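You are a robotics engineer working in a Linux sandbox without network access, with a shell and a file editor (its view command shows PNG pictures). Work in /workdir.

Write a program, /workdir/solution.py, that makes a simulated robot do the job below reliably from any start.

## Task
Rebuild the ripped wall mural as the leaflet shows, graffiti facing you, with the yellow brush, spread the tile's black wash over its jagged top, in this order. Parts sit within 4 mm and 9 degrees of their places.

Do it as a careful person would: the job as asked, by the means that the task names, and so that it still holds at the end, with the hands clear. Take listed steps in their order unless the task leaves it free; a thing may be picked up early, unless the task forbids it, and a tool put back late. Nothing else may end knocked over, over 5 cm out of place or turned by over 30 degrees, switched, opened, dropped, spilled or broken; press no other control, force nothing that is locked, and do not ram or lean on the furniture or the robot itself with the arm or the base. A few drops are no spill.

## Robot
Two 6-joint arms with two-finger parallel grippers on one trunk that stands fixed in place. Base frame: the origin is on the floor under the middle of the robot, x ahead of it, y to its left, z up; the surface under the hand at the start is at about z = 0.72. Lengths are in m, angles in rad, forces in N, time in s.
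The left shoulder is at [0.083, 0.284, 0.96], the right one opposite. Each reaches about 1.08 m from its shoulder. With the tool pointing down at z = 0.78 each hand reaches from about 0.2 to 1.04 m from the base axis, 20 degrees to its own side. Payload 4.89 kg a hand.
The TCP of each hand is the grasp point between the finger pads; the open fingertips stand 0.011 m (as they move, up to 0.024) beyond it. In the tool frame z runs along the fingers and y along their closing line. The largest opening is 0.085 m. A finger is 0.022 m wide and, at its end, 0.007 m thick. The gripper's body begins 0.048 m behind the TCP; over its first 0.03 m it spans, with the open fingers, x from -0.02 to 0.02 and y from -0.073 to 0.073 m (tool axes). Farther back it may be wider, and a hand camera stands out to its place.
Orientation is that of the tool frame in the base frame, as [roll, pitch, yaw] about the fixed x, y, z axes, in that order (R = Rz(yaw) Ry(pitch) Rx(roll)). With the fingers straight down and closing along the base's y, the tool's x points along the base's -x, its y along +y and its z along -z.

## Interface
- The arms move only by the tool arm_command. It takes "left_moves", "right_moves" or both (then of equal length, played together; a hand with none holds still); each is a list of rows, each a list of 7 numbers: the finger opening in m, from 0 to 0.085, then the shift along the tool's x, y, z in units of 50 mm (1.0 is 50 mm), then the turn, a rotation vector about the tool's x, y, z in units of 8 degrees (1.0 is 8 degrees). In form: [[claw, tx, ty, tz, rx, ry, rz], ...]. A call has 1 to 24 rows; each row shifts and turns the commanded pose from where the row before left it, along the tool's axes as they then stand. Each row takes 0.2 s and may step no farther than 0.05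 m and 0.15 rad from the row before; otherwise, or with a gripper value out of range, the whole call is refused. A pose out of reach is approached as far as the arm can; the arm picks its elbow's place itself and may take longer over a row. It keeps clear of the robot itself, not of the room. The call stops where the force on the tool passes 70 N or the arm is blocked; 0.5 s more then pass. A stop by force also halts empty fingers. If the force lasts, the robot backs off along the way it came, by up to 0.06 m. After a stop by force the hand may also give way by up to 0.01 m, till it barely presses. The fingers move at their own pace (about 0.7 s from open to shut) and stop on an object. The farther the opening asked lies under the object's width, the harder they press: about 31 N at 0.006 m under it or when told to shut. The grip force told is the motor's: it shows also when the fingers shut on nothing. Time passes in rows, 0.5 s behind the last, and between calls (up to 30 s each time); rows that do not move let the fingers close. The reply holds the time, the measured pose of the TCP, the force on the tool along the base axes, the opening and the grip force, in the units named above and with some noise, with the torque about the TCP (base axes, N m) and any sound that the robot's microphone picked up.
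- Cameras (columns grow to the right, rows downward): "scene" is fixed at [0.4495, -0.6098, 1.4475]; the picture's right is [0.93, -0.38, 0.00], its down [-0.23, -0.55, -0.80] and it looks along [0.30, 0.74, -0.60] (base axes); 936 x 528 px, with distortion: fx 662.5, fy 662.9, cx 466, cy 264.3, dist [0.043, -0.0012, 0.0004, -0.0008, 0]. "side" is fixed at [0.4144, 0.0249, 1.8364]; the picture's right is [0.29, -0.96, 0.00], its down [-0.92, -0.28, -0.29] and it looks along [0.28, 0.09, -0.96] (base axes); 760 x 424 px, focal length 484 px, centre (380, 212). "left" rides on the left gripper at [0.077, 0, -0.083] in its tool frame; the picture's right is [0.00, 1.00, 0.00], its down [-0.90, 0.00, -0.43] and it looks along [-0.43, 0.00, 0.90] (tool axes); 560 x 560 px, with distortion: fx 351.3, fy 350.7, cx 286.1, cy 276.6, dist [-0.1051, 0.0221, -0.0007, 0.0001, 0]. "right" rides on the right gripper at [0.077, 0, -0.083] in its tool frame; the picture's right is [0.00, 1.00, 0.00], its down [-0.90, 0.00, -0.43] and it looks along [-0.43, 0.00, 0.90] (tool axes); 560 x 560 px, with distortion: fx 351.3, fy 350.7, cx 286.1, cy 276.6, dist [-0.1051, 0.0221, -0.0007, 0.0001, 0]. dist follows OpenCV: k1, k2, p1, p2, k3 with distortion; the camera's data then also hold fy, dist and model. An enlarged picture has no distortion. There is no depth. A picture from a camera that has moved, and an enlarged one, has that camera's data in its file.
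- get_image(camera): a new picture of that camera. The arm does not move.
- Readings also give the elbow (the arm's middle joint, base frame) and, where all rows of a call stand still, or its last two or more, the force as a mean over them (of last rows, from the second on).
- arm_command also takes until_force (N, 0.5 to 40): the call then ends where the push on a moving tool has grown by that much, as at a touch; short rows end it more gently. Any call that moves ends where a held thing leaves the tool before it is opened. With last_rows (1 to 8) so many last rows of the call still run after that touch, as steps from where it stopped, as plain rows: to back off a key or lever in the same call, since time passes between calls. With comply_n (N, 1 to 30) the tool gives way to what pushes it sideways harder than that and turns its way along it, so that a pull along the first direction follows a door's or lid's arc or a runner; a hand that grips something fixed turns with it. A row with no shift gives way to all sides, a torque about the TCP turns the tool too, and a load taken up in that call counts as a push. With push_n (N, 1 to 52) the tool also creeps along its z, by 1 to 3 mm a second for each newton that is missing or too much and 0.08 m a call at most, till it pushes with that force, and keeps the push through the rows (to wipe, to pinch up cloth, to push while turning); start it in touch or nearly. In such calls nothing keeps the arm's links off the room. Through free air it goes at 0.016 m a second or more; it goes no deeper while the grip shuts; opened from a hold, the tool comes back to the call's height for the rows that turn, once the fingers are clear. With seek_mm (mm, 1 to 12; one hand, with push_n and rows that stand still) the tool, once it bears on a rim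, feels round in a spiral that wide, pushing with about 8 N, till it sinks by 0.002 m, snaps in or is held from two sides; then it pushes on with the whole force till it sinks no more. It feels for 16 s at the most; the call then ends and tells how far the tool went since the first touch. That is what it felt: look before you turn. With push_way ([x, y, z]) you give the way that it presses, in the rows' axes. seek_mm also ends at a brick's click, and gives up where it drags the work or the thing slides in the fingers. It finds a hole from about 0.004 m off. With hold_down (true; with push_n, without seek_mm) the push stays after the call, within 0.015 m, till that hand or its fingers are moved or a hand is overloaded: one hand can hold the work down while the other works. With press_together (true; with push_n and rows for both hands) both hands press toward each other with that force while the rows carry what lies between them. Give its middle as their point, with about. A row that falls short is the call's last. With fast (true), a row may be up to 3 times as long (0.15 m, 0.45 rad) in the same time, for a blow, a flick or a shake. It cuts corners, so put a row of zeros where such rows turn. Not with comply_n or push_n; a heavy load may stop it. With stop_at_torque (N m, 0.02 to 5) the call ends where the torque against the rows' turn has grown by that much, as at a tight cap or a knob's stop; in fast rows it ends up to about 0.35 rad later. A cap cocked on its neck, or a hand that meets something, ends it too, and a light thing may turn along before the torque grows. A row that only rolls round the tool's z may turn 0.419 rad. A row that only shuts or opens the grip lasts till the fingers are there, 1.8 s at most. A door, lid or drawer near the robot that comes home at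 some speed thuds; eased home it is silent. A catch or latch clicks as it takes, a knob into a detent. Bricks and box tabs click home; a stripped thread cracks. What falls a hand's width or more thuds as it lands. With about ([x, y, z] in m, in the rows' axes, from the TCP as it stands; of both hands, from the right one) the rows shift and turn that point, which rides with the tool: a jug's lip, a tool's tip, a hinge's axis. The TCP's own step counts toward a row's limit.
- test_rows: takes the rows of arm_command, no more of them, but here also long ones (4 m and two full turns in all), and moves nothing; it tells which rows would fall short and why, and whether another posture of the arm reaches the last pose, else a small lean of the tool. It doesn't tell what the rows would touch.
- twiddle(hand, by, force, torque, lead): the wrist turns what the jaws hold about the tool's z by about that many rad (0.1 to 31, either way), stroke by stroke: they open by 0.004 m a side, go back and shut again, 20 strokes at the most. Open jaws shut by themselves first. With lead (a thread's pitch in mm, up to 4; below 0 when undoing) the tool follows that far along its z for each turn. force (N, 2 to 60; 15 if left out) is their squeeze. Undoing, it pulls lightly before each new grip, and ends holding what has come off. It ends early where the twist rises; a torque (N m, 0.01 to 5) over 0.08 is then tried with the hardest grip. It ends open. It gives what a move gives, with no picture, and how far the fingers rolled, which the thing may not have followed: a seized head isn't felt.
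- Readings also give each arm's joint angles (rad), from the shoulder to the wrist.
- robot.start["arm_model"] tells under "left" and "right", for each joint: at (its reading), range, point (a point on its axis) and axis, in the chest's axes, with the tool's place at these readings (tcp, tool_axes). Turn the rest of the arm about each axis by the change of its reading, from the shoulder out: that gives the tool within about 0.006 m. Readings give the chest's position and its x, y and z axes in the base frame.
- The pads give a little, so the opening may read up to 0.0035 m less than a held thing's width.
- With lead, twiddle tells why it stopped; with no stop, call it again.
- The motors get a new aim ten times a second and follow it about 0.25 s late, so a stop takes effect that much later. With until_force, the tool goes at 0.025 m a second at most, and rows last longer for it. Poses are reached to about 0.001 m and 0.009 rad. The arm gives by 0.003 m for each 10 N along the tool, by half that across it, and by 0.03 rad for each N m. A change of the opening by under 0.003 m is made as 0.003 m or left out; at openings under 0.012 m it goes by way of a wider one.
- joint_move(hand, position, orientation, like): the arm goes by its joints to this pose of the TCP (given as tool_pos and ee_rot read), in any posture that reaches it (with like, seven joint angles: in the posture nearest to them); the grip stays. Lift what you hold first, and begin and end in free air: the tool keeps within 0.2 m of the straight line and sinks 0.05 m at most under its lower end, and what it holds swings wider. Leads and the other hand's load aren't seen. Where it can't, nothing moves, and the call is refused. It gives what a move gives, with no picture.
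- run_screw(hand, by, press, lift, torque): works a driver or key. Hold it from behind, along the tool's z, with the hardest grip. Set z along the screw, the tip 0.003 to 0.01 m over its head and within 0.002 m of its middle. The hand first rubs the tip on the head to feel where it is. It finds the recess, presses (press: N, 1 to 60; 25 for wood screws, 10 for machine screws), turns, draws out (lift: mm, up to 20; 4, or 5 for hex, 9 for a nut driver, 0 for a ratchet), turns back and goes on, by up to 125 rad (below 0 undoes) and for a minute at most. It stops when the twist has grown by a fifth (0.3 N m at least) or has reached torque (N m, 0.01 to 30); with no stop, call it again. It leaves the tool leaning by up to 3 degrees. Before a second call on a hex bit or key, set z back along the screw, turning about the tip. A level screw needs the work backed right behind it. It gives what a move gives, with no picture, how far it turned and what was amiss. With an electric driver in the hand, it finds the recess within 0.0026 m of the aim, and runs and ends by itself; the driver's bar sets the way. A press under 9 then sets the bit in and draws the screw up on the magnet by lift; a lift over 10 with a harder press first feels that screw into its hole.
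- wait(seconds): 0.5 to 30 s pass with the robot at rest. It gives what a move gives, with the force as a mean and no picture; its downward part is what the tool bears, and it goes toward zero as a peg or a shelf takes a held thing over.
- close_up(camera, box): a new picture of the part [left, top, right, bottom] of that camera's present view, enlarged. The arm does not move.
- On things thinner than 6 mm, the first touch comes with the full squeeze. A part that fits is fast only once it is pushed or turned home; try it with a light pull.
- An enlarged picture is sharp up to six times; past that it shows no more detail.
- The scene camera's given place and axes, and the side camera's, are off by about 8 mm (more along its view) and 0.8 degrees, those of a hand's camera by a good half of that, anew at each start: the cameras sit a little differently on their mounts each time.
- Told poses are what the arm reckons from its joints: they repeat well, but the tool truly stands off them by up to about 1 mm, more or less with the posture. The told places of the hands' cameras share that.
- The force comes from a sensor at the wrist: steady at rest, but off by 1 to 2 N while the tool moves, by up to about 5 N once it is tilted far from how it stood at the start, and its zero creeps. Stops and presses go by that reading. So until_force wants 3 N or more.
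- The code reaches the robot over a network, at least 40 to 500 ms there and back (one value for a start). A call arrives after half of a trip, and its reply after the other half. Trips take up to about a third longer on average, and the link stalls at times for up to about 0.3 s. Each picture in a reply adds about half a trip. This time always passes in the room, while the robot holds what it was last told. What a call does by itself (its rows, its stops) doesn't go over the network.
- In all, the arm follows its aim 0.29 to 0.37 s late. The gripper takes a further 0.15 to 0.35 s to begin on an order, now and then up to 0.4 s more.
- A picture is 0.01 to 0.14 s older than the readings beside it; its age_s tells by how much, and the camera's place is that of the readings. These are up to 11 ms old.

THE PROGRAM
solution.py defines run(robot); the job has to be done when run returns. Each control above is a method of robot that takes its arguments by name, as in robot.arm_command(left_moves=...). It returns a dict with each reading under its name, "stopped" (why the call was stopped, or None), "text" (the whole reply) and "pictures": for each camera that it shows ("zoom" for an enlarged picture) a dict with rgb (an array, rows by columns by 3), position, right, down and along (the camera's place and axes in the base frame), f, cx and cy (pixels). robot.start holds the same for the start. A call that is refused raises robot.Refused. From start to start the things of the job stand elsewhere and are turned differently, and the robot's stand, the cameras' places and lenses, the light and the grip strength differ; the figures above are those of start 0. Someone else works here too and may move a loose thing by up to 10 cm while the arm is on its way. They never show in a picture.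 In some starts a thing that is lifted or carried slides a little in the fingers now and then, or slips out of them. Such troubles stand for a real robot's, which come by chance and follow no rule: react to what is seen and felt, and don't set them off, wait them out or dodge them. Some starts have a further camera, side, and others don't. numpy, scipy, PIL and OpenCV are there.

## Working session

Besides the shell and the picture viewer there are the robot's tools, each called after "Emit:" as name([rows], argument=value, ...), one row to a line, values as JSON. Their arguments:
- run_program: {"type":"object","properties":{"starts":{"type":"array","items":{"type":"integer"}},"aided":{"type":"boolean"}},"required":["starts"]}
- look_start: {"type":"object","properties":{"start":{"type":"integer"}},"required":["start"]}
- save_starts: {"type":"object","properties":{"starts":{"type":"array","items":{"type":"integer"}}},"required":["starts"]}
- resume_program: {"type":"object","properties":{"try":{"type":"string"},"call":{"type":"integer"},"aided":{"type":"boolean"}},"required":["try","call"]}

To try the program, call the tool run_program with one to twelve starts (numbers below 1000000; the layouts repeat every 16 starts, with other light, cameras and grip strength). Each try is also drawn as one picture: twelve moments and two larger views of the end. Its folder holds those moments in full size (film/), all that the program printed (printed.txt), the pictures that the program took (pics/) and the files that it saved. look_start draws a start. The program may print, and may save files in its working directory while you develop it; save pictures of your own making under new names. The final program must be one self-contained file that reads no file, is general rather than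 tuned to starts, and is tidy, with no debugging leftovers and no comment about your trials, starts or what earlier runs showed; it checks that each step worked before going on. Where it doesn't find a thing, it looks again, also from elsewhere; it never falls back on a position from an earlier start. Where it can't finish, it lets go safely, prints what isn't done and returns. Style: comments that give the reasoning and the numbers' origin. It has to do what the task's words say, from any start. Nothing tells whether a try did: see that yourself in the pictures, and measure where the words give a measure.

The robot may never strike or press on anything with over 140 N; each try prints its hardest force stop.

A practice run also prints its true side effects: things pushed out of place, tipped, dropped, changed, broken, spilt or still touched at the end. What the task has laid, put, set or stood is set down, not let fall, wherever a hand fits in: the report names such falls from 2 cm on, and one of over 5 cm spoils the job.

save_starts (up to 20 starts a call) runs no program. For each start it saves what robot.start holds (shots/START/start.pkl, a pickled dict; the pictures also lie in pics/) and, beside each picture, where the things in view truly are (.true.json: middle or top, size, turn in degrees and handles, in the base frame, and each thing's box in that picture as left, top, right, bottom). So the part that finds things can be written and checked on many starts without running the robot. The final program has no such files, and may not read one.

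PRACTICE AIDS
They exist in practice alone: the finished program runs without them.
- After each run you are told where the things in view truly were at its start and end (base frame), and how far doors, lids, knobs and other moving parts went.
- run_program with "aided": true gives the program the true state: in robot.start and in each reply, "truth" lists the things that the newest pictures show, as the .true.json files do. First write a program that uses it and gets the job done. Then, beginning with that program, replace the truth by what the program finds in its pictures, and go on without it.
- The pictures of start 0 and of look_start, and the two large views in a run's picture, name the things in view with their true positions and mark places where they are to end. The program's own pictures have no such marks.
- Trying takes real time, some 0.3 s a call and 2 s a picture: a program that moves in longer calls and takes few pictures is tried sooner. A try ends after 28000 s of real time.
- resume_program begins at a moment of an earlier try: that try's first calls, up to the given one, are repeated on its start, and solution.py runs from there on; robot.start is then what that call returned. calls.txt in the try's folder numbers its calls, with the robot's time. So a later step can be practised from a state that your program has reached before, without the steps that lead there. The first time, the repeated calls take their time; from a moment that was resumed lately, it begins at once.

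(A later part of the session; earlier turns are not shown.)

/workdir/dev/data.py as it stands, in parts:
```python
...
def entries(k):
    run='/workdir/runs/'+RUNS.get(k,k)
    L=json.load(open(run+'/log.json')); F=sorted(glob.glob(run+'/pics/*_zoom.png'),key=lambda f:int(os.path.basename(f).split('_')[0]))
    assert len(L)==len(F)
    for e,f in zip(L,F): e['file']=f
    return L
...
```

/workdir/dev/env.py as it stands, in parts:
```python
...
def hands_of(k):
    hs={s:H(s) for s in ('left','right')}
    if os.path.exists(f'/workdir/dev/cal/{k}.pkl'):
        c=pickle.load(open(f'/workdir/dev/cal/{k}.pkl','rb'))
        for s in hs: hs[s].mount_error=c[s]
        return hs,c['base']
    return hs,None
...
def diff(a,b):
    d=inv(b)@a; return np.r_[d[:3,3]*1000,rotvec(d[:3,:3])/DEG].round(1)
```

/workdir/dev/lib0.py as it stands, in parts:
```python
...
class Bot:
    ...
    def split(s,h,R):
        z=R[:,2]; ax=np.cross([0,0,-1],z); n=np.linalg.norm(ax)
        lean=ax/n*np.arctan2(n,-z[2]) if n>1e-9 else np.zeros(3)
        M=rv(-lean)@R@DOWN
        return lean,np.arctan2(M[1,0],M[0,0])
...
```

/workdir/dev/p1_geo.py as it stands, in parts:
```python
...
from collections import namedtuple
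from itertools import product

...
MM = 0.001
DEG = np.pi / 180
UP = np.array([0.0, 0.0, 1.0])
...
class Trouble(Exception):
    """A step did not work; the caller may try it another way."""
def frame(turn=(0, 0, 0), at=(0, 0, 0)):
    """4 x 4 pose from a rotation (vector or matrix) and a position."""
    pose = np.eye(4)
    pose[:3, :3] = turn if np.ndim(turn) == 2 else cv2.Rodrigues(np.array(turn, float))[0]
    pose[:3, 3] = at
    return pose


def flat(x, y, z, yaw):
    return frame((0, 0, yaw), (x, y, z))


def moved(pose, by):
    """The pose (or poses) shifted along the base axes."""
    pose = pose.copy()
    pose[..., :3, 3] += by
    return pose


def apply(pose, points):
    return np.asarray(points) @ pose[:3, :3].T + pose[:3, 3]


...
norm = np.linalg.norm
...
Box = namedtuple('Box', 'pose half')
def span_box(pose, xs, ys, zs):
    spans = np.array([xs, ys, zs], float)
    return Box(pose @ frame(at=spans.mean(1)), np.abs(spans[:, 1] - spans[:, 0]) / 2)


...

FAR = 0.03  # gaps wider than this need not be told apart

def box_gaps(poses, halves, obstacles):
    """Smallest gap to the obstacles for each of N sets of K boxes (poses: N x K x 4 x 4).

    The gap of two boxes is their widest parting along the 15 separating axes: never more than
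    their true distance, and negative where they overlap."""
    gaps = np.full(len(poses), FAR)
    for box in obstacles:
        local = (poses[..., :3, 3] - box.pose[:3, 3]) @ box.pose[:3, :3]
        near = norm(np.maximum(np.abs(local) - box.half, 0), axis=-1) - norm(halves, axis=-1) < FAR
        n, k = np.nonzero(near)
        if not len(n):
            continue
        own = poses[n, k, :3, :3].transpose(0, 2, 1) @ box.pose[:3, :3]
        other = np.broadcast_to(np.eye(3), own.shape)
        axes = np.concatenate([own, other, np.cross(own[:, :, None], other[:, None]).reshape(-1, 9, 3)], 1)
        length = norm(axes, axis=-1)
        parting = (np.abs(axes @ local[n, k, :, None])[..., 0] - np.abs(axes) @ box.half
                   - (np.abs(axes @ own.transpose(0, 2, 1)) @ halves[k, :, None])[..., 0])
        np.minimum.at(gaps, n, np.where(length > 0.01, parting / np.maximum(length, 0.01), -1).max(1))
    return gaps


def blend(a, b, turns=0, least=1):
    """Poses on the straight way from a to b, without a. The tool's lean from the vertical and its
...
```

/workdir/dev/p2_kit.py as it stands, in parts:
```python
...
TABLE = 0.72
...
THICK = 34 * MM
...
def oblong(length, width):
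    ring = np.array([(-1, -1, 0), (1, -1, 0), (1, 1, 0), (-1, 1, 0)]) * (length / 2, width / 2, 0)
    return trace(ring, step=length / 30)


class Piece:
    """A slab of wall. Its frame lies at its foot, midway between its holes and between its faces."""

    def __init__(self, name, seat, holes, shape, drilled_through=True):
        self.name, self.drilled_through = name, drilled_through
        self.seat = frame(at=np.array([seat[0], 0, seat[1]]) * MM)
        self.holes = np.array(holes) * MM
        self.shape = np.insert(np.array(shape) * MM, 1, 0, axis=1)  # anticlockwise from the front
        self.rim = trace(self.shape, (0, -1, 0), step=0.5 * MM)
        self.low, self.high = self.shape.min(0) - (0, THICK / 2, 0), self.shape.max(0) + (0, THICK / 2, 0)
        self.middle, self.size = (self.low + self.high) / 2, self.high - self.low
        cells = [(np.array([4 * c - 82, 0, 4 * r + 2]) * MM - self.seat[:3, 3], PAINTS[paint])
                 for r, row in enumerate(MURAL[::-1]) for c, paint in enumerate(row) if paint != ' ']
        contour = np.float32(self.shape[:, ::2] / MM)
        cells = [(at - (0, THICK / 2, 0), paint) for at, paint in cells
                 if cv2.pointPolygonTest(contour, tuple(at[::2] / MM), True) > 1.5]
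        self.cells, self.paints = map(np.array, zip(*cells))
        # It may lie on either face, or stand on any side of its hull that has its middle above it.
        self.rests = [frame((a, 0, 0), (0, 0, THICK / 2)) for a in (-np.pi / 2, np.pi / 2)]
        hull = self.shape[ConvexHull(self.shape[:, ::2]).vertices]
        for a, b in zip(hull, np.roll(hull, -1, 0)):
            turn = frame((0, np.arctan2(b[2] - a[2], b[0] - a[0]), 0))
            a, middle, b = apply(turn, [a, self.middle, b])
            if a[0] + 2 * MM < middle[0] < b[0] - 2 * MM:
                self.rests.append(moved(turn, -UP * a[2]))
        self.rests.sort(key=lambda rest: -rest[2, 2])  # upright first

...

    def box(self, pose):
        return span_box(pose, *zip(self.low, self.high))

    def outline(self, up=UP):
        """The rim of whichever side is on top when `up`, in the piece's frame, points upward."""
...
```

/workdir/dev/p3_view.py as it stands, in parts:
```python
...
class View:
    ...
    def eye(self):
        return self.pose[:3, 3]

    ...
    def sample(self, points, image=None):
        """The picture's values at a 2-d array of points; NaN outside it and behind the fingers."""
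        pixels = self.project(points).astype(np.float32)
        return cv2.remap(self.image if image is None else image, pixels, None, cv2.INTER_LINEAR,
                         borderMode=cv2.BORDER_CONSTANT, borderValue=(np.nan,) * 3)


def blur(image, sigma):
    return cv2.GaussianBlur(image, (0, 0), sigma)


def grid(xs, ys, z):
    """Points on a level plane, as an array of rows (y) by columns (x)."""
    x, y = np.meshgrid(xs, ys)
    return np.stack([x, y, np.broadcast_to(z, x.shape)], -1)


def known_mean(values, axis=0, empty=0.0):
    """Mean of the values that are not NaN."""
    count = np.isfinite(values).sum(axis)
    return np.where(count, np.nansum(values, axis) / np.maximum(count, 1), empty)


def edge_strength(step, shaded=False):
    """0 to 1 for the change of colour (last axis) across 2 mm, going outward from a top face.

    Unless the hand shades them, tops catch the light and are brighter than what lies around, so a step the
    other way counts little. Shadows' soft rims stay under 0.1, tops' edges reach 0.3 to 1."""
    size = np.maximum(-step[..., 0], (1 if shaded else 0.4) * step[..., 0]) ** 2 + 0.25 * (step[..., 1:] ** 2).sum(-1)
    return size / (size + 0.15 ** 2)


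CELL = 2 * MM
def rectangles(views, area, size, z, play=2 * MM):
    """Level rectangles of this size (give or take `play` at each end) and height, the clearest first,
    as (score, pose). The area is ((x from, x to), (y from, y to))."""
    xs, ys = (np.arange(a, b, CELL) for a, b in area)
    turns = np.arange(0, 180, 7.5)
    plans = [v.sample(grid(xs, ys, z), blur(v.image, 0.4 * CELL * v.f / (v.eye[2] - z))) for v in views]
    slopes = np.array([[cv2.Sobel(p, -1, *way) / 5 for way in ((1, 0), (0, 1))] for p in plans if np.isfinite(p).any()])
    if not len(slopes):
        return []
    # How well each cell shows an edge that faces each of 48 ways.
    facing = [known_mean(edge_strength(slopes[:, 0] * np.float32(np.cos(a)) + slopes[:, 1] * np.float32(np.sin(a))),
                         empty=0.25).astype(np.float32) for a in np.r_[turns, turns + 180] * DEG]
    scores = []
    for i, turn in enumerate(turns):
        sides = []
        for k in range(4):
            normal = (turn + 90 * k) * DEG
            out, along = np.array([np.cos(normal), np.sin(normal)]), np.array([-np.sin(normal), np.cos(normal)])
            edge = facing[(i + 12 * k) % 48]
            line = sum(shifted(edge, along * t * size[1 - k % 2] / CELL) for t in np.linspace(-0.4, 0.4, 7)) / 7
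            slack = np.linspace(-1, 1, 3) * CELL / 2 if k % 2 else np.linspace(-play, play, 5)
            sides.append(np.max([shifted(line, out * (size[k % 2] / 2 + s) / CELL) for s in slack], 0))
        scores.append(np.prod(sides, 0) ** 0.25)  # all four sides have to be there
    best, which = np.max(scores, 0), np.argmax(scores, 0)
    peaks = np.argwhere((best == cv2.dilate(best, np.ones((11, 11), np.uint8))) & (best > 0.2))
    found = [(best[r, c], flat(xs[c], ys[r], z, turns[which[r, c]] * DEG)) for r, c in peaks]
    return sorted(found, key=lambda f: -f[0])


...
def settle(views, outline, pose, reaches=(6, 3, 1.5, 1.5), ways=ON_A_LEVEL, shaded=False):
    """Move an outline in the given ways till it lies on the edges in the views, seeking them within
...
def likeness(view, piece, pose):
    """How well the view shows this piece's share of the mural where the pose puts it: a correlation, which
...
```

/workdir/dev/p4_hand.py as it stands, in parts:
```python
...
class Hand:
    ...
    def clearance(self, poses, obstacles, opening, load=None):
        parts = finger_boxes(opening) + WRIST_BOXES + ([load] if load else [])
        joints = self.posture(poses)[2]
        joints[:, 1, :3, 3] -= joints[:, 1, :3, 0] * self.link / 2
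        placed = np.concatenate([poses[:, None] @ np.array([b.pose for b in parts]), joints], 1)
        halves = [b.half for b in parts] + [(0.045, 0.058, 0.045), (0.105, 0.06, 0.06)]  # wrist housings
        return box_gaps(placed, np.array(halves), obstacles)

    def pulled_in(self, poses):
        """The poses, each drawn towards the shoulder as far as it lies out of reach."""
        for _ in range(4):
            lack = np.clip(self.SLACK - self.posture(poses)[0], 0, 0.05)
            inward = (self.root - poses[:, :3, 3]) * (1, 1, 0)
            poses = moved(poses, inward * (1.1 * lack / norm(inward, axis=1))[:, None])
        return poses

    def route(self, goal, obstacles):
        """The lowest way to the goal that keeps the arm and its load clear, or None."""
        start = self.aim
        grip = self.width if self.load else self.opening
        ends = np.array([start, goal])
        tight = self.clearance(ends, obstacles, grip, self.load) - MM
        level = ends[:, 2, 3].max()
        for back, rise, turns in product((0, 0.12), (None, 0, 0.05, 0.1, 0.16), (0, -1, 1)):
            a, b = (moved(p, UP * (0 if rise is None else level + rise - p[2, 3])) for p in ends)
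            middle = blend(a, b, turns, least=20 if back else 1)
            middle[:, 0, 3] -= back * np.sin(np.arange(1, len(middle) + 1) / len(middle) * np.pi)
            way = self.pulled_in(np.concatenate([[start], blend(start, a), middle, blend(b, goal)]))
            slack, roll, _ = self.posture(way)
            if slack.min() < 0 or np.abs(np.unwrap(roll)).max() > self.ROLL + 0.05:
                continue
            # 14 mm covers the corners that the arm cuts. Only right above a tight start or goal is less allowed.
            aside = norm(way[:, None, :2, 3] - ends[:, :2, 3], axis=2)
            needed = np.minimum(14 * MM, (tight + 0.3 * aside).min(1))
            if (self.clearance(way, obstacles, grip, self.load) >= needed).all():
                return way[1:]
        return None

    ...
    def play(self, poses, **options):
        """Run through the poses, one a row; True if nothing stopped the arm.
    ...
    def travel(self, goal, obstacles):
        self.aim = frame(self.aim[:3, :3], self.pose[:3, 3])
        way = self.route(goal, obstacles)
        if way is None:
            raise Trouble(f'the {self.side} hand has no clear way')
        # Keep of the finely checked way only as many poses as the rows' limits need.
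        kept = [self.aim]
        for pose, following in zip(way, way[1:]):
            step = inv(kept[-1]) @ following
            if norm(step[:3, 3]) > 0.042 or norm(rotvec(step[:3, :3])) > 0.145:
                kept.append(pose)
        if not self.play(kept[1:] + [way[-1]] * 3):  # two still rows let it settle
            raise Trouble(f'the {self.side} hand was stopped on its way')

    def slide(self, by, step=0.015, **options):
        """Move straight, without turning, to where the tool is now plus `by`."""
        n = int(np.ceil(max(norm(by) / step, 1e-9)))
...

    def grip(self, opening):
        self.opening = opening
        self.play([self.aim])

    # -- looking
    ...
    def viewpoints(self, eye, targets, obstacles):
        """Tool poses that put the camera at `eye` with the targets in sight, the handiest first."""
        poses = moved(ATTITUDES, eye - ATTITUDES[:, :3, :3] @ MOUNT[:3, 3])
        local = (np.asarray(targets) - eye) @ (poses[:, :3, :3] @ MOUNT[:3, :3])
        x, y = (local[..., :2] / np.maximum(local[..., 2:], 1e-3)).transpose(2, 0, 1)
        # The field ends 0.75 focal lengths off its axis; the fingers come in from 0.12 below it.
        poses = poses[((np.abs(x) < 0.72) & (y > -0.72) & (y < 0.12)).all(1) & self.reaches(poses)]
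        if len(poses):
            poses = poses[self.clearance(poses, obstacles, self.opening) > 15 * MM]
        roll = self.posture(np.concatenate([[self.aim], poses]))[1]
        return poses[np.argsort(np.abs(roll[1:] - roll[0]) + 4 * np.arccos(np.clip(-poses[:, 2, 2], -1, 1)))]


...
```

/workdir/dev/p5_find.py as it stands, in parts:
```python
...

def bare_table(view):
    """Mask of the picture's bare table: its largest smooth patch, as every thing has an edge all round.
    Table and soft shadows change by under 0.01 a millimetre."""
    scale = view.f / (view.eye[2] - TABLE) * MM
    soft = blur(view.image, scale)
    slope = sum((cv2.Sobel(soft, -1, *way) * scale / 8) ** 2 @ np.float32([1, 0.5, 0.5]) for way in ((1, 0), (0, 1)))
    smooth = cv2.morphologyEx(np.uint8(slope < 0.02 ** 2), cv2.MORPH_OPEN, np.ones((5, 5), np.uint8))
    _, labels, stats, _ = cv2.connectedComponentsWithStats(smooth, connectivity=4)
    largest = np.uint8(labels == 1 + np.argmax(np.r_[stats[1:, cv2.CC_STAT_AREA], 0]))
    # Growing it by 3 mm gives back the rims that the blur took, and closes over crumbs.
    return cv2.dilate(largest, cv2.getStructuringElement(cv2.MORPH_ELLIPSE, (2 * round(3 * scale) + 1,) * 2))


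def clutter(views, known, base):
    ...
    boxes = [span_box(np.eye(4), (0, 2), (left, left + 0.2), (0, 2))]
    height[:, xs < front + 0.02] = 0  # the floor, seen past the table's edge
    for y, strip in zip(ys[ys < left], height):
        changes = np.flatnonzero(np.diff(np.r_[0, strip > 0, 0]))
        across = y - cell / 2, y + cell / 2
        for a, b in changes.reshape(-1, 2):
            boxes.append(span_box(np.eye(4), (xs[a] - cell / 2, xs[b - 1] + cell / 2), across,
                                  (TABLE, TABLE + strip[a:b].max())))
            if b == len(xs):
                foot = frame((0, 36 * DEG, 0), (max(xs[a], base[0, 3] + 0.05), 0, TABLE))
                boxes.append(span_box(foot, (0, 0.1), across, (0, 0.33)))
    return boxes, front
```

View /workdir/pics/a.png

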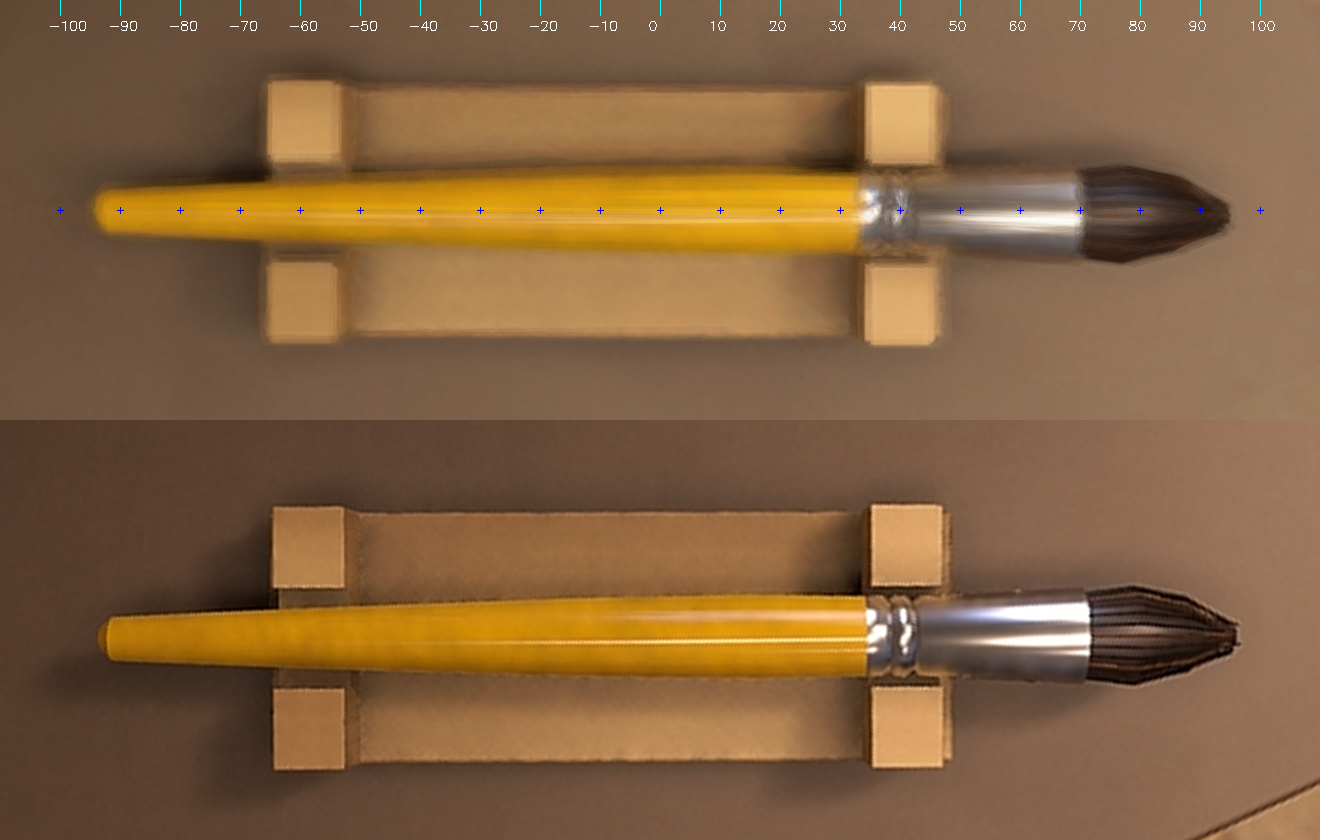

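```bash
cd /workdir && cat runs/017_start0/printed.txt | cut -c1-200; python3 - <<'EOF'
import pickle,glob,numpy as np
for f in sorted(glob.glob('/workdir/shots/*/start.pkl'),key=lambda f:int(f.split('/')[-2])):
    s=pickle.load(open(f,'rb')); print(f.split('/')[-2],np.round(s['left_tool_pos'],2),np.round(s['right_tool_pos'],2),np.round(s['left_ee_rot'],2),list(s['pictures']),s['pictures']['left']['rgb'].shape,round(s['pictures']['left']['f']), s['chest position'])
print([k for k in s])
EOF
cat dev/t_plan.py; python3 - <<'EOF'
import json
C=json.load(open('/workdir/runs/015_start13/calls.json'))
for c in C:
    if c['rep'].get('stopped') and 'left the tool' in c['rep']['stopped']:
        i=C.index(c)
        for d in C[i-2:i+2]: print(d['n'],d['k'],d['rep'].get('text')[:700],'\n')
        break
EOF
```

```text
w 0.0133 30.4
tile at [ 0.65   -0.1993  0.7277] [ 0.6 -1.2  2.1] [ 0.9 -1.1  2. ]
lane 0 touch [-55.    0.1  53. ] ([59.3, 0.5, 40.6], [-0.3, 0.8, -0.4], None)
lane -0.01 touch [-54.  -10.   52.7] ([59.5, -10.0, 41.4], [-0.1, 0.3, -0.4], None)
lane 0.01 touch [-54.2  10.4  52.8] ([59.2, 10.5, 41.0], [-0.2, 0.8, -0.1], None)
lane 0 touch [-54.2   0.2  52.8] ([59.0, 0.8, 39.6], [0.1, -0.1, -0.5], None)
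lane -0.01 touch [-54.  -10.3  52.8] ([59.1, -10.0, 41.0], [0.6, 0.3, -0.5], None)
lane 0.01 touch [-54.5   9.5  52.9] ([58.6, 10.0, 41.4], [-0.1, 0.2, 0.4], None)
tile at [ 0.6504 -0.1997  0.7279] [ 0.7 -1.   1.2] [ 1.1 -1.2  2.5]
lane 0 touch [-55.   -0.3  52.8] ([58.7, 0.4, 39.6], [-0.3, 0.7, -0.6], None)
lane -0.01 touch [-54.1 -10.   52.8] ([59.3, -10.0, 40.4], [0.2, 0.6, 0.2], None)
lane 0.01 touch [-54.    9.8  52.4] ([59.4, 9.9, 40.8], [0.0, -0.3, -0.3], None)
tile at [ 0.6507 -0.1995  0.7276] [ 0.8 -1.   1.2] [ 0.9 -0.3  2.8]
lane 0 touch [-54.7  -0.   52.7] ([59.3, 0.8, 40.3], [-0.7, 0.0, -0.9], None)
lane -0.01 touch [-53.8  -9.3  53. ] ([59.3, -8.8, 41.0], [-0.2, 0.7, -0.2], None)
lane 0.01 touch [-53.9   9.3  52.7] ([59.1, 10.3, 40.4], [0.1, 0.5, -0.3], None)
{'name': 'yellow brush', 'centre': [0.805, 0.191, 1.006], 'size': [0.19, 0.016, 0.016], 'yaw': 176.0, 'tilt': 86, 'foot_top_z': [0.911, 1.101]}
0 [0.53 0.36 1.13] [ 0.55 -0.11  1.05] [ 3.14 -0.    3.14] ['scene', 'right', 'left', 'side'] (560, 560, 3) 351 [0.0002, -0.0, 0.96]
1 [0.54 0.34 1.09] [ 0.62 -0.16  1.08] [-3.14  0.   -3.14] ['scene', 'right', 'left', 'side'] (560, 560, 3) 351 [0.0001, 0.0001, 0.96]
2 [0.54 0.27 1.04] [ 0.53 -0.17  1.12] [-3.14  0.   -3.14] ['scene', 'right', 'left', 'side'] (560, 560, 3) 351 [-0.0001, 0.0001, 0.9599]
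3 [0.58 0.3  1.08] [ 0.53 -0.18  1.11] [ 3.14  0.   -3.14] ['scene', 'right', 'left', 'side'] (560, 560, 3) 351 [0.0, 0.0, 0.9601]
4 [0.57 0.32 1.03] [ 0.54 -0.15  1.03] [3.14 0.   3.14] ['scene', 'right', 'left', 'side'] (560, 560, 3) 351 [-0.0, 0.0001, 0.96]
5 [0.55 0.31 1.04] [ 0.64 -0.29  1.12] [ 3.14  0.   -3.14] ['scene', 'right', 'left', 'side'] (560, 560, 3) 351 [0.0001, 0.0, 0.96]
6 [0.52 0.29 1.03] [ 0.55 -0.23  1.06] [-3.14 -0.    3.14] ['scene', 'right', 'left', 'side'] (560, 560, 3) 351 [-0.0001, 0.0001, 0.96]
7 [0.57 0.23 1.08] [ 0.56 -0.25  1.12] [-3.14  0.   -3.14] ['scene', 'right', 'left', 'side'] (560, 560, 3) 351 [-0.0001, 0.0001, 0.9602]
8 [0.61 0.31 1.09] [ 0.62 -0.22  1.07] [ 3.14  0.   -3.14] ['scene', 'right', 'left', 'side'] (560, 560, 3) 351 [0.0001, 0.0, 0.96]
9 [0.61 0.39 1.09] [ 0.53 -0.18  1.05] [-3.14  0.    3.14] ['scene', 'right', 'left', 'side'] (560, 560, 3) 351 [-0.0001, 0.0, 0.96]
10 [0.6  0.37 1.06] [ 0.55 -0.08  1.05] [3.14 0.   3.14] ['scene', 'right', 'left', 'side'] (560, 560, 3) 351 [-0.0001, -0.0, 0.9601]
11 [0.63 0.26 1.06] [ 0.52 -0.2   1.13] [-3.14  0.    3.14] ['scene', 'right', 'left', 'side'] (560, 560, 3) 351 [0.0001, 0.0, 0.96]
12 [0.7  0.34 1.02] [ 0.69 -0.32  1.03] [3.14 0.   3.14] ['scene', 'right', 'left', 'side'] (560, 560, 3) 351 [-0.0001, 0.0001, 0.9601]
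13 [0.59 0.32 1.08] [ 0.54 -0.16  1.1 ] [-3.14  0.   -3.14] ['scene', 'right', 'left', 'side'] (560, 560, 3) 351 [0.0, 0.0, 0.96]
14 [0.51 0.45 1.1 ] [ 0.56 -0.03  1.06] [ 3.14  0.   -3.14] ['scene', 'right', 'left', 'side'] (560, 560, 3) 351 [0.0001, 0.0, 0.9599]
15 [0.6  0.36 1.08] [ 0.54 -0.15  1.07] [-3.14  0.   -3.14] ['scene', 'right', 'left', 'side'] (560, 560, 3) 351 [0.0, 0.0, 0.96]
['stopped', 'text', 't', 'left_tool_pos', 'left_ee_rot', 'left_contact_force', 'left_torque', 'left_gripper_width', 'left_grip_force', 'left_joint angles', 'left_elbow', 'right_tool_pos', 'right_ee_rot', 'right_contact_force', 'right_torque', 'right_gripper_width', 'right_grip_force', 'right_joint angles', 'right_elbow', 'chest position', 'chest axes', 'pictures', 'arm_model']
import pickle,json,glob,time,sys
exec(open('solution.py').read())
class R: pass
for k in range(16):
    r=R(); r.start=pickle.load(open(f'shots/{k}/start.pkl','rb')); r.Refused=Exception
    r.start['truth']=[t for f in glob.glob(f'shots/{k}/pics/*.true.json') for t in json.load(open(f))['things']]
    j=Job(Spy(r)); j.refresh(); out=[]; t0=time.time()
    for p in PIECES:
        try:
            h,g,lift,spot,c=j.plan(p); o=f"{p.name[:3]}:{h.side[0]}{c:.1f}/{np.arcsin(g[2,0])/DEG:.0f}"
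            if spot is not None:
                j.where[p.name]=spot; h,g,lift,spot,c=j.plan(p); o+=f">{h.side[0]}{c:.1f}/{np.arcsin(g[2,0])/DEG:.0f}"
            if p.name in('blue','green'): o+=f"[{g[0,3]*1000:.0f},{g[2,3]*1000:.0f}]"
        except Trouble as e: o=str(e).upper()
        out.append(o); j.placed.append(p)
    print(k,*out,round(time.time()-t0,1))
237 arm_command t: 462.1
left_tool_pos: [0.6248, 0.2566, 0.8396]
left_ee_rot: [3.136, 0.002, -0.803]
left_contact_force: [0.4, 0.2, 0.0]
left_torque: [-0.03, 0.1, -0.03]
left_gripper_width: 0.034
left_grip_force: 10.1
left_joint angles: [0.051, 0.443, 0.0, 1.861, 2.297, 1.569, 2.389]
left_elbow: [0.242, 0.4042, 1.3439]
right_tool_pos: [0.4189, -0.5008, 1.0765]
right_ee_rot: [3.133, 0.0, 3.138]
right_contact_force: [0.3, 0.5, 0.1]
right_torque: [-0.08, 0.06, -0.01]
right_gripper_width: 0.0516
right_grip_force: 0.0
right_joint angles: [-0.599, -0.353, 0.0, 2.025, 1.667, 1.564, -0.597]
right_elbow: [-0.057, -0.3313, 1.359]
left joints allow a turn about the tool's z of: [5.411, -0.524]
chest position: [0.0, 0. 

238 close_up 1.11 times; it has an f, cx and cy of its own 

239 arm_command t: 465.4
left_tool_pos: [0.6636, 0.199, 0.9564]
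left_ee_rot: [3.136, -0.002, -1.859]
left_contact_force: [0.2, 0.6, 0.8]
left_torque: [-0.11, 0.05, -0.03]
left_gripper_width: 0.0307
left_grip_force: 0.1
left_joint angles: [0.14, 0.408, 0.0, 1.559, 1.96, 1.569, 1.424]
left_elbow: [0.2261, 0.389, 1.35]
right_tool_pos: [0.4189, -0.5009, 1.0765]
right_ee_rot: [3.133, 0.0, 3.138]
right_contact_force: [0.0, 0.5, 0.2]
right_torque: [-0.05, 0.03, -0.03]
right_gripper_width: 0.0516
right_grip_force: 0.1
right_joint angles: [-0.599, -0.353, 0.0, 2.025, 1.667, 1.564, -0.597]
right_elbow: [-0.057, -0.3313, 1.359]
left joints allow a turn about the tool's z of: [4.363, -1.571]
chest position: [0.0, 0.0,  

240 arm_command t: 467.8
left_tool_pos: [0.6638, 0.1992, 1.007]
left_ee_rot: [3.138, -0.002, -1.857]
left_contact_force: [0.4, 0.6, 0.5]
left_torque: [-0.08, 0.09, -0.01]
left_gripper_width: 0.0848
left_grip_force: 0.0
left_joint angles: [0.14, 0.367, 0.0, 1.482, 1.845, 1.569, 1.424]
left_elbow: [0.2098, 0.3919, 1.3571]
right_tool_pos: [0.419, -0.5008, 1.0765]
right_ee_rot: [3.133, 0.0, 3.138]
right_contact_force: [-0.1, 0.5, 0.1]
right_torque: [-0.05, 0.01, -0.03]
right_gripper_width: 0.0516
right_grip_force: 0.1
right_joint angles: [-0.599, -0.353, 0.0, 2.025, 1.667, 1.564, -0.597]
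right_elbow: [-0.057, -0.3313, 1.359]
left joints allow a turn about the tool's z of: [4.363, -1.571]
chest position: [0.0, 0 
```

```bash
cd /workdir && python3 - <<'EOF'
import re
def sub(path,old,new):
    s=open(path).read(); assert s.count(old)==1,(path,old,s.count(old)); open(path,'w').write(s.replace(old,new))
g='dev/p1_geo.py'
sub(g,'''    gaps = np.full(len(poses), FAR)
    for box in obstacles:
''','''    gaps = np.full(len(poses), FAR)
    if not len(poses) or not obstacles:
        return gaps
    (low, high), (lows, highs) = bounds(poses, halves), bounds(*map(np.array, zip(*obstacles)))
    about = ((lows < high.max((0, 1)) + FAR) & (highs > low.min((0, 1)) - FAR)).all(1)
    for box in compress(obstacles, about):
''')
sub(g,'''FAR = 0.03''','''def bounds(poses, halves):
    """Lowest and highest base coordinates of boxes."""
    extent = (np.abs(poses[..., :3, :3]) @ halves[..., None])[..., 0]
    return poses[..., :3, 3] - extent, poses[..., :3, 3] + extent


FAR = 0.03''')
sub(g,'from itertools import product','from itertools import compress, islice, product')
v='dev/p3_view.py'
s=open(v).read(); a=s.index("    plans = [v.sample(grid(xs, ys, z)"); b=s.index("    scores = []")
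s=s[:a]+'''    # How well each cell shows an edge that faces each of 48 ways: the mean of the views that see it.
    facing, count = np.zeros((48, len(ys), len(xs)), np.float32), np.zeros((len(ys), len(xs)), np.float32)
    for view in views:
        plan = view.sample(grid(xs, ys, z), blur(view.image, 0.4 * CELL * view.f / (view.eye[2] - z)))
        seen = np.isfinite(blur(plan[..., 0], 0.5))
        dx, dy = (cv2.Sobel(plan, -1, *way)[seen] / 5 for way in ((1, 0), (0, 1)))
        count += seen
        for edges, angle in zip(facing, np.float32(np.r_[turns, turns + 180] * DEG)):
            edges[seen] += edge_strength(dx * np.cos(angle) + dy * np.sin(angle))
    facing /= np.maximum(count, 1)
'''+s[b:]
a=s.index("def known_mean"); b=s.index("def edge_strength"); s=s[:a]+s[b:]
s=s.replace("0.25 * (step[..., 1:] ** 2).sum(-1)","(step[..., 1] ** 2 + step[..., 2] ** 2) / 4")
s=s.replace("    size = np.maximum(-step[..., 0], (1 if shaded else 0.4) * step[..., 0]) ** 2 + (step[..., 1] ** 2 + step[..., 2] ** 2) / 4\n",
"    light, warmth, tint = np.moveaxis(step, -1, 0)\n    size = np.maximum(-light, (1 if shaded else 0.4) * light) ** 2 + (warmth ** 2 + tint ** 2) / 4\n")
open(v,'w').write(s)
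k='dev/p2_kit.py'
sub(k,'''class Piece:
''','''class Thing:
    """A loose thing, with the corners of the box around it in its own frame."""

    def __init__(self, name, low, high):
        self.name, self.low, self.high = name, np.array(low) * MM, np.array(high) * MM
        self.middle, self.size = (self.low + self.high) / 2, self.high - self.low

    def box(self, pose):
        return Box(pose @ frame(at=self.middle), self.size / 2)


TILE = Thing('tile', (-48, -48, -8), (48, 48, 0))
BRUSH = Thing('brush', (-95, -8, -8), (95, 8, 8))  # x runs along it to the bristles
HANDLE = np.array([-94.5, 33.5]) * MM  # its yellow part
# The brush's rest in the frame of the brush that lies on it: a board and four posts.
REST = [((-69.5, 50.5), (-22, 22), (-24, -18))] + [
    ((x - 6, x + 6), (8 * side, 22 * side), (-24, 0)) for x in (-59.5, 40.5) for side in (-1, 1)]


class Piece(Thing):
''')
sub(k,'''        self.name, self.drilled_through = name, drilled_through
''','''        shape = np.insert(np.array(shape, float), 1, 0, axis=1)  # anticlockwise from the front
        super().__init__(name, shape.min(0) - (0, THICK / 2 / MM, 0), shape.max(0) + (0, THICK / 2 / MM, 0))
        self.shape, self.holes, self.drilled_through = shape * MM, np.array(holes) * MM, drilled_through
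''')
sub(k,'''        self.holes = np.array(holes) * MM
        self.shape = np.insert(np.array(shape) * MM, 1, 0, axis=1)  # anticlockwise from the front
''','')
sub(k,'''        self.low, self.high = self.shape.min(0) - (0, THICK / 2, 0), self.shape.max(0) + (0, THICK / 2, 0)
        self.middle, self.size = (self.low + self.high) / 2, self.high - self.low
        cells''','''        cells''')
sub(k,'''    def box(self, pose):
        return span_box(pose, *zip(self.low, self.high))

''','')
h='dev/p4_hand.py'
sub(h,'''    def route(self, goal, obstacles):
        """The lowest way to the goal that keeps the arm and its load clear, or None."""
        start = self.aim
        grip = self.width if self.load else self.opening
        ends = np.array([start, goal])
        tight = self.clearance(ends, obstacles, grip, self.load) - MM
''','''    def route(self, start, goal, obstacles, opening, load=None):
        """The lowest way from start to goal that keeps the arm and its load clear, or None."""
        ends = np.array([start, goal])
        tight = self.clearance(ends, obstacles, opening, load) - MM
''')
sub(h,"self.clearance(way, obstacles, grip, self.load) >= needed","self.clearance(way, obstacles, opening, load) >= needed")
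sub(h,'''        self.aim = frame(self.aim[:3, :3], self.pose[:3, 3])
        way = self.route(goal, obstacles)
        if way is None:
            raise Trouble(f'the {self.side} hand has no clear way')
''','''        """Go to the goal by a clear way; False if there is none."""
        self.aim = frame(self.aim[:3, :3], self.pose[:3, 3])
        way = self.route(self.aim, goal, obstacles, max(self.opening, self.width), self.load)
        if way is None:
            return False
''')
sub(h,'''was stopped on its way')
''','''was stopped on its way')
        return True
''')
sub(h,'''    def grip(self, opening):
        self.opening = opening
        self.play([self.aim])
''','''    def slide_to(self, pose, step=0.015, **options):
        return self.slide(pose[:3, 3] - self.pose[:3, 3], step, **options)

    def rise(self, by):
        """Move straight up, giving way towards the shoulder where the reach ends."""
        self.aim = frame(self.aim[:3, :3], self.pose[:3, 3])
        return self.play(self.pulled_in(blend(self.aim, moved(self.aim, UP * by))))

    def grip(self, opening):
        self.opening = opening
        self.play([self.aim])

    def holds(self):
        """Whether something keeps the fingers from closing as far as they were told."""
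        return self.width > self.opening + 1.5 * MM
''')
sub(h,'''        if len(poses):
            poses = poses[self.clearance(poses, obstacles, self.opening) > 15 * MM]
''','''        poses = poses[self.clearance(poses, obstacles, self.opening) > 15 * MM]
''')
f='dev/p5_find.py'
sub(f,'''            if b == len(xs):
''','''            if b == len(xs) or xs[b] > max(xs[a], base[0, 3] + 0.05) + 0.09:
''')
sub(f,'''def bare_table(view):''','''def best_likeness(views, piece, pose):
    """The likeness in the view that shows it best, or None. Each view gets its own last small fit."""
    outline = piece.outline(pose[2, :3])
    facing = [v for v in views if likeness(v, piece, pose) is not None]
    matches = [likeness(v, piece, settle([v], outline, pose, (2.5, 1.5))[0]) for v in facing]
    return max((m for m in matches if m is not None), default=None)


def shows_tile(view, pose):
    """Whether a dark pool lies here on a light ground. The two differ by more than 1 in brightness."""
    angles = np.arange(8) * np.pi / 4
    rings = np.array([10, 42])[:, None, None] * MM * np.c_[np.cos(angles), np.sin(angles), 0 * angles]
    pool, ground = view.sample(apply(pose, rings))[..., 0]
    return (ground - pool > 0.6).sum() >= 5


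def tile_in(views, area):
    for _, spot in rectangles(views, area, TILE.size[:2], TABLE + TILE.size[2])[:4]:
        pose, fit = settle(views, oblong(*TILE.size[:2]), spot)
        if fit > 0.5 and any(shows_tile(v, pose) for v in views):
            return pose
    return None


def yellow(colours):
    """The handle's tint is 0.6 and more, even in a highlight; that of wood stays under 0.3."""
    return (colours[..., 1] > 0.9) & (colours[..., 2] > 0.5)


def brush_in(views, area):
    """The brush's pose, from the two ends of its yellow handle in the views that show both."""
    xs, ys = (np.arange(a, b, MM) for a, b in area)
    plan, sights = grid(xs, ys, TABLE + 0.02), []
    for view in views:
        mask = cv2.morphologyEx(np.uint8(yellow(view.sample(plan))), cv2.MORPH_CLOSE, np.ones((5, 5), np.uint8))
        _, labels, stats, _ = cv2.connectedComponentsWithStats(mask)
        # Seen from above, the handle covers 1450 square millimetres.
        for label in np.flatnonzero(np.abs(stats[:, cv2.CC_STAT_AREA] - 1500) < 500):
            points = plan[labels == label]
            middle = points.mean(0)
            axis = np.linalg.svd(points - middle, full_matrices=False)[2][0]
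            # It tapers, so its middle by area lies nearer to the bristles' end.
            ends = np.array(sorted(np.percentile((points - middle) @ axis, (0, 100)), key=lambda t: -abs(t)))
            if abs(np.ptp(ends) - np.ptp(HANDLE)) < 12 * MM:
                sights.append((view.eye, middle + ends[:, None] * axis))
    if not sights:
        return None
    typical = np.median([ends for _, ends in sights], 0)
    sights = [(eye, ends) for eye, ends in sights if norm(ends - typical, axis=1).max() < 0.02]
    if not sights:
        return None
    # Each end is the point nearest to all its rays. A faint pull to the rest's height decides where they are too few.
    ends = []
    for i in range(2):
        rays = [(eye, (seen[i] - eye) / norm(seen[i] - eye)) for eye, seen in sights]
        across = [(eye, np.eye(3) - np.outer(ray, ray)) for eye, ray in rays] + [(UP * (TABLE + 0.024), 0.003 * np.outer(UP, UP))]
        ends.append(np.linalg.solve(sum(m for _, m in across), sum(m @ point for point, m in across)))
    x, y, z = (ends[1] - ends[0]) / norm(ends[1] - ends[0])
    return frame((0, 0, np.arctan2(y, x)), ends[1]) @ frame((0, -np.arcsin(z), 0)) @ frame(at=(-HANDLE[1], 0, 0))


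def bare_table(view):''')
EOF
cat > dev/t_brush.py <<'EOF'
from env import *
for k in range(16):
    E=entries(k); hs,base=hands_of(k); area=((0.5,1.1),(base[1,3]-0.55,base[1,3]+0.55)); out=[]
    for tags in (('survey',),('yellow brush',)):
        V=[view(e,hs) for e in E if e['tag'] in tags]
        if not V: continue
        T={t['name']:t for v in V for t in v.e['truth']}; t=T['yellow brush']; t0=time.time()
        b=brush_in(V,area); out+=[None if b is None else diff(b,flat(*t['centre'],t['yaw']*DEG)),'%.1fs'%(time.time()-t0)]
        if tags==('survey',):
            t0=time.time(); q=tile_in(V,area); out+=['tile',None if q is None else ((q[:3,3]-T['wash tile']['centre'])*1000).round(1),'%.1fs'%(time.time()-t0)]
    print(k,*out)
EOF
python3 dev/t_brush.py
```

```text
0 [-0.2  0.7  1.4  0.  -1.9  0.1] 0.3s tile [0.8 0.6 4. ] 0.8s
1 [-0.4  1.6  0.   0.  -0.   0.3] 0.2s tile [ 1.1 -0.3  4. ] 0.8s
2 [-0.8  1.3 -0.5  0.  -1.   0.2] 0.2s tile [-0.1  0.5  4. ] 0.8s [-1.6  0.5  0.  -0.  -0.1 -0.4] 0.1s
3 [-2.3  0.7 -4.4 -0.   1.6  0.2] 0.2s tile [0.  0.7 4. ] 0.8s [-1.3  0.  -0.7 -0.  -1.8 -0. ] 0.1s
4 [-1.1 -0.2 -0.  -0.  -0.  -0. ] 0.2s tile [ 0.6 -0.1  4. ] 0.7s [-0.6 -0.7  2.  -0.  -2.3 -0.1] 0.1s
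5 [ -3.8  -0.6 -10.4  -0.    5.4   0.6] 0.2s tile [-1.5  0.7  4. ] 0.7s [ 0.6 -0.5  3.1  0.  -1.9  0.4] 0.1s
6 None 0.2s tile [0.3 0.6 4. ] 0.7s [ 0.6 -1.   1.3 -0.  -0.2 -0.1] 0.1s
7 [-1.9 -0.5  2.3 -0.  -2.7 -0.5] 0.2s tile [-0.1  1.5  4. ] 0.7s [-1.7 -0.3 -0.8 -0.  -1.  -0.1] 0.1s
8 [-0.9 -0.7  2.3 -0.  -2.4 -0.8] 0.2s tile [-0.4  1.   4. ] 0.7s [ 0.1 -0.  -0.3 -0.  -1.2 -0.2] 0.1s
9 [-1.   0.6  0.5 -0.  -6.8 -0.6] 0.2s tile [0.5 0.8 4. ] 0.8s [-0.6  0.4  0.2  0.  -1.   0.7] 0.1s
10 [-1.4 -0.5  1.8 -0.  -2.4 -0.5] 0.2s tile [-0.7  0.5  4. ] 0.7s [-0.5  0.1  0.9 -0.  -1.2 -0.3] 0.1s
11 [-1.  -1.4  2.6 -0.  -2.5 -0.2] 0.2s tile [-1.1  1.4  4. ] 0.7s [ 0.5 -0.6 -0.6  0.  -2.3  0.1] 0.1s
12 [-2.   0.3  2.8 -0.  -2.9 -0. ] 0.2s tile [-0.1  1.1  4. ] 0.8s [-1.5  0.   0.8  0.  -1.1  0.2] 0.1s
13 [-1.5  0.6  2.  -0.  -2.3 -0.5] 0.2s tile [0.9 0.2 4. ] 0.8s [-0.5  0.8  1.4 -0.  -1.4 -0.3] 0.1s
14 [ 0.4  1.3  1.9 -0.  -2.3 -0.1] 0.2s tile [ 2.  -0.2  4. ] 0.9s [ 0.4  1.2 -0.6  0.  -0.9  0.1] 0.1s
15 [-2.9  1.5  0.   0.  -0.   0.5] 0.2s tile [0.9 0.4 4. ] 0.8s [-1.6  1.1  0.2  0.  -2.3  0.5] 0.1s
```

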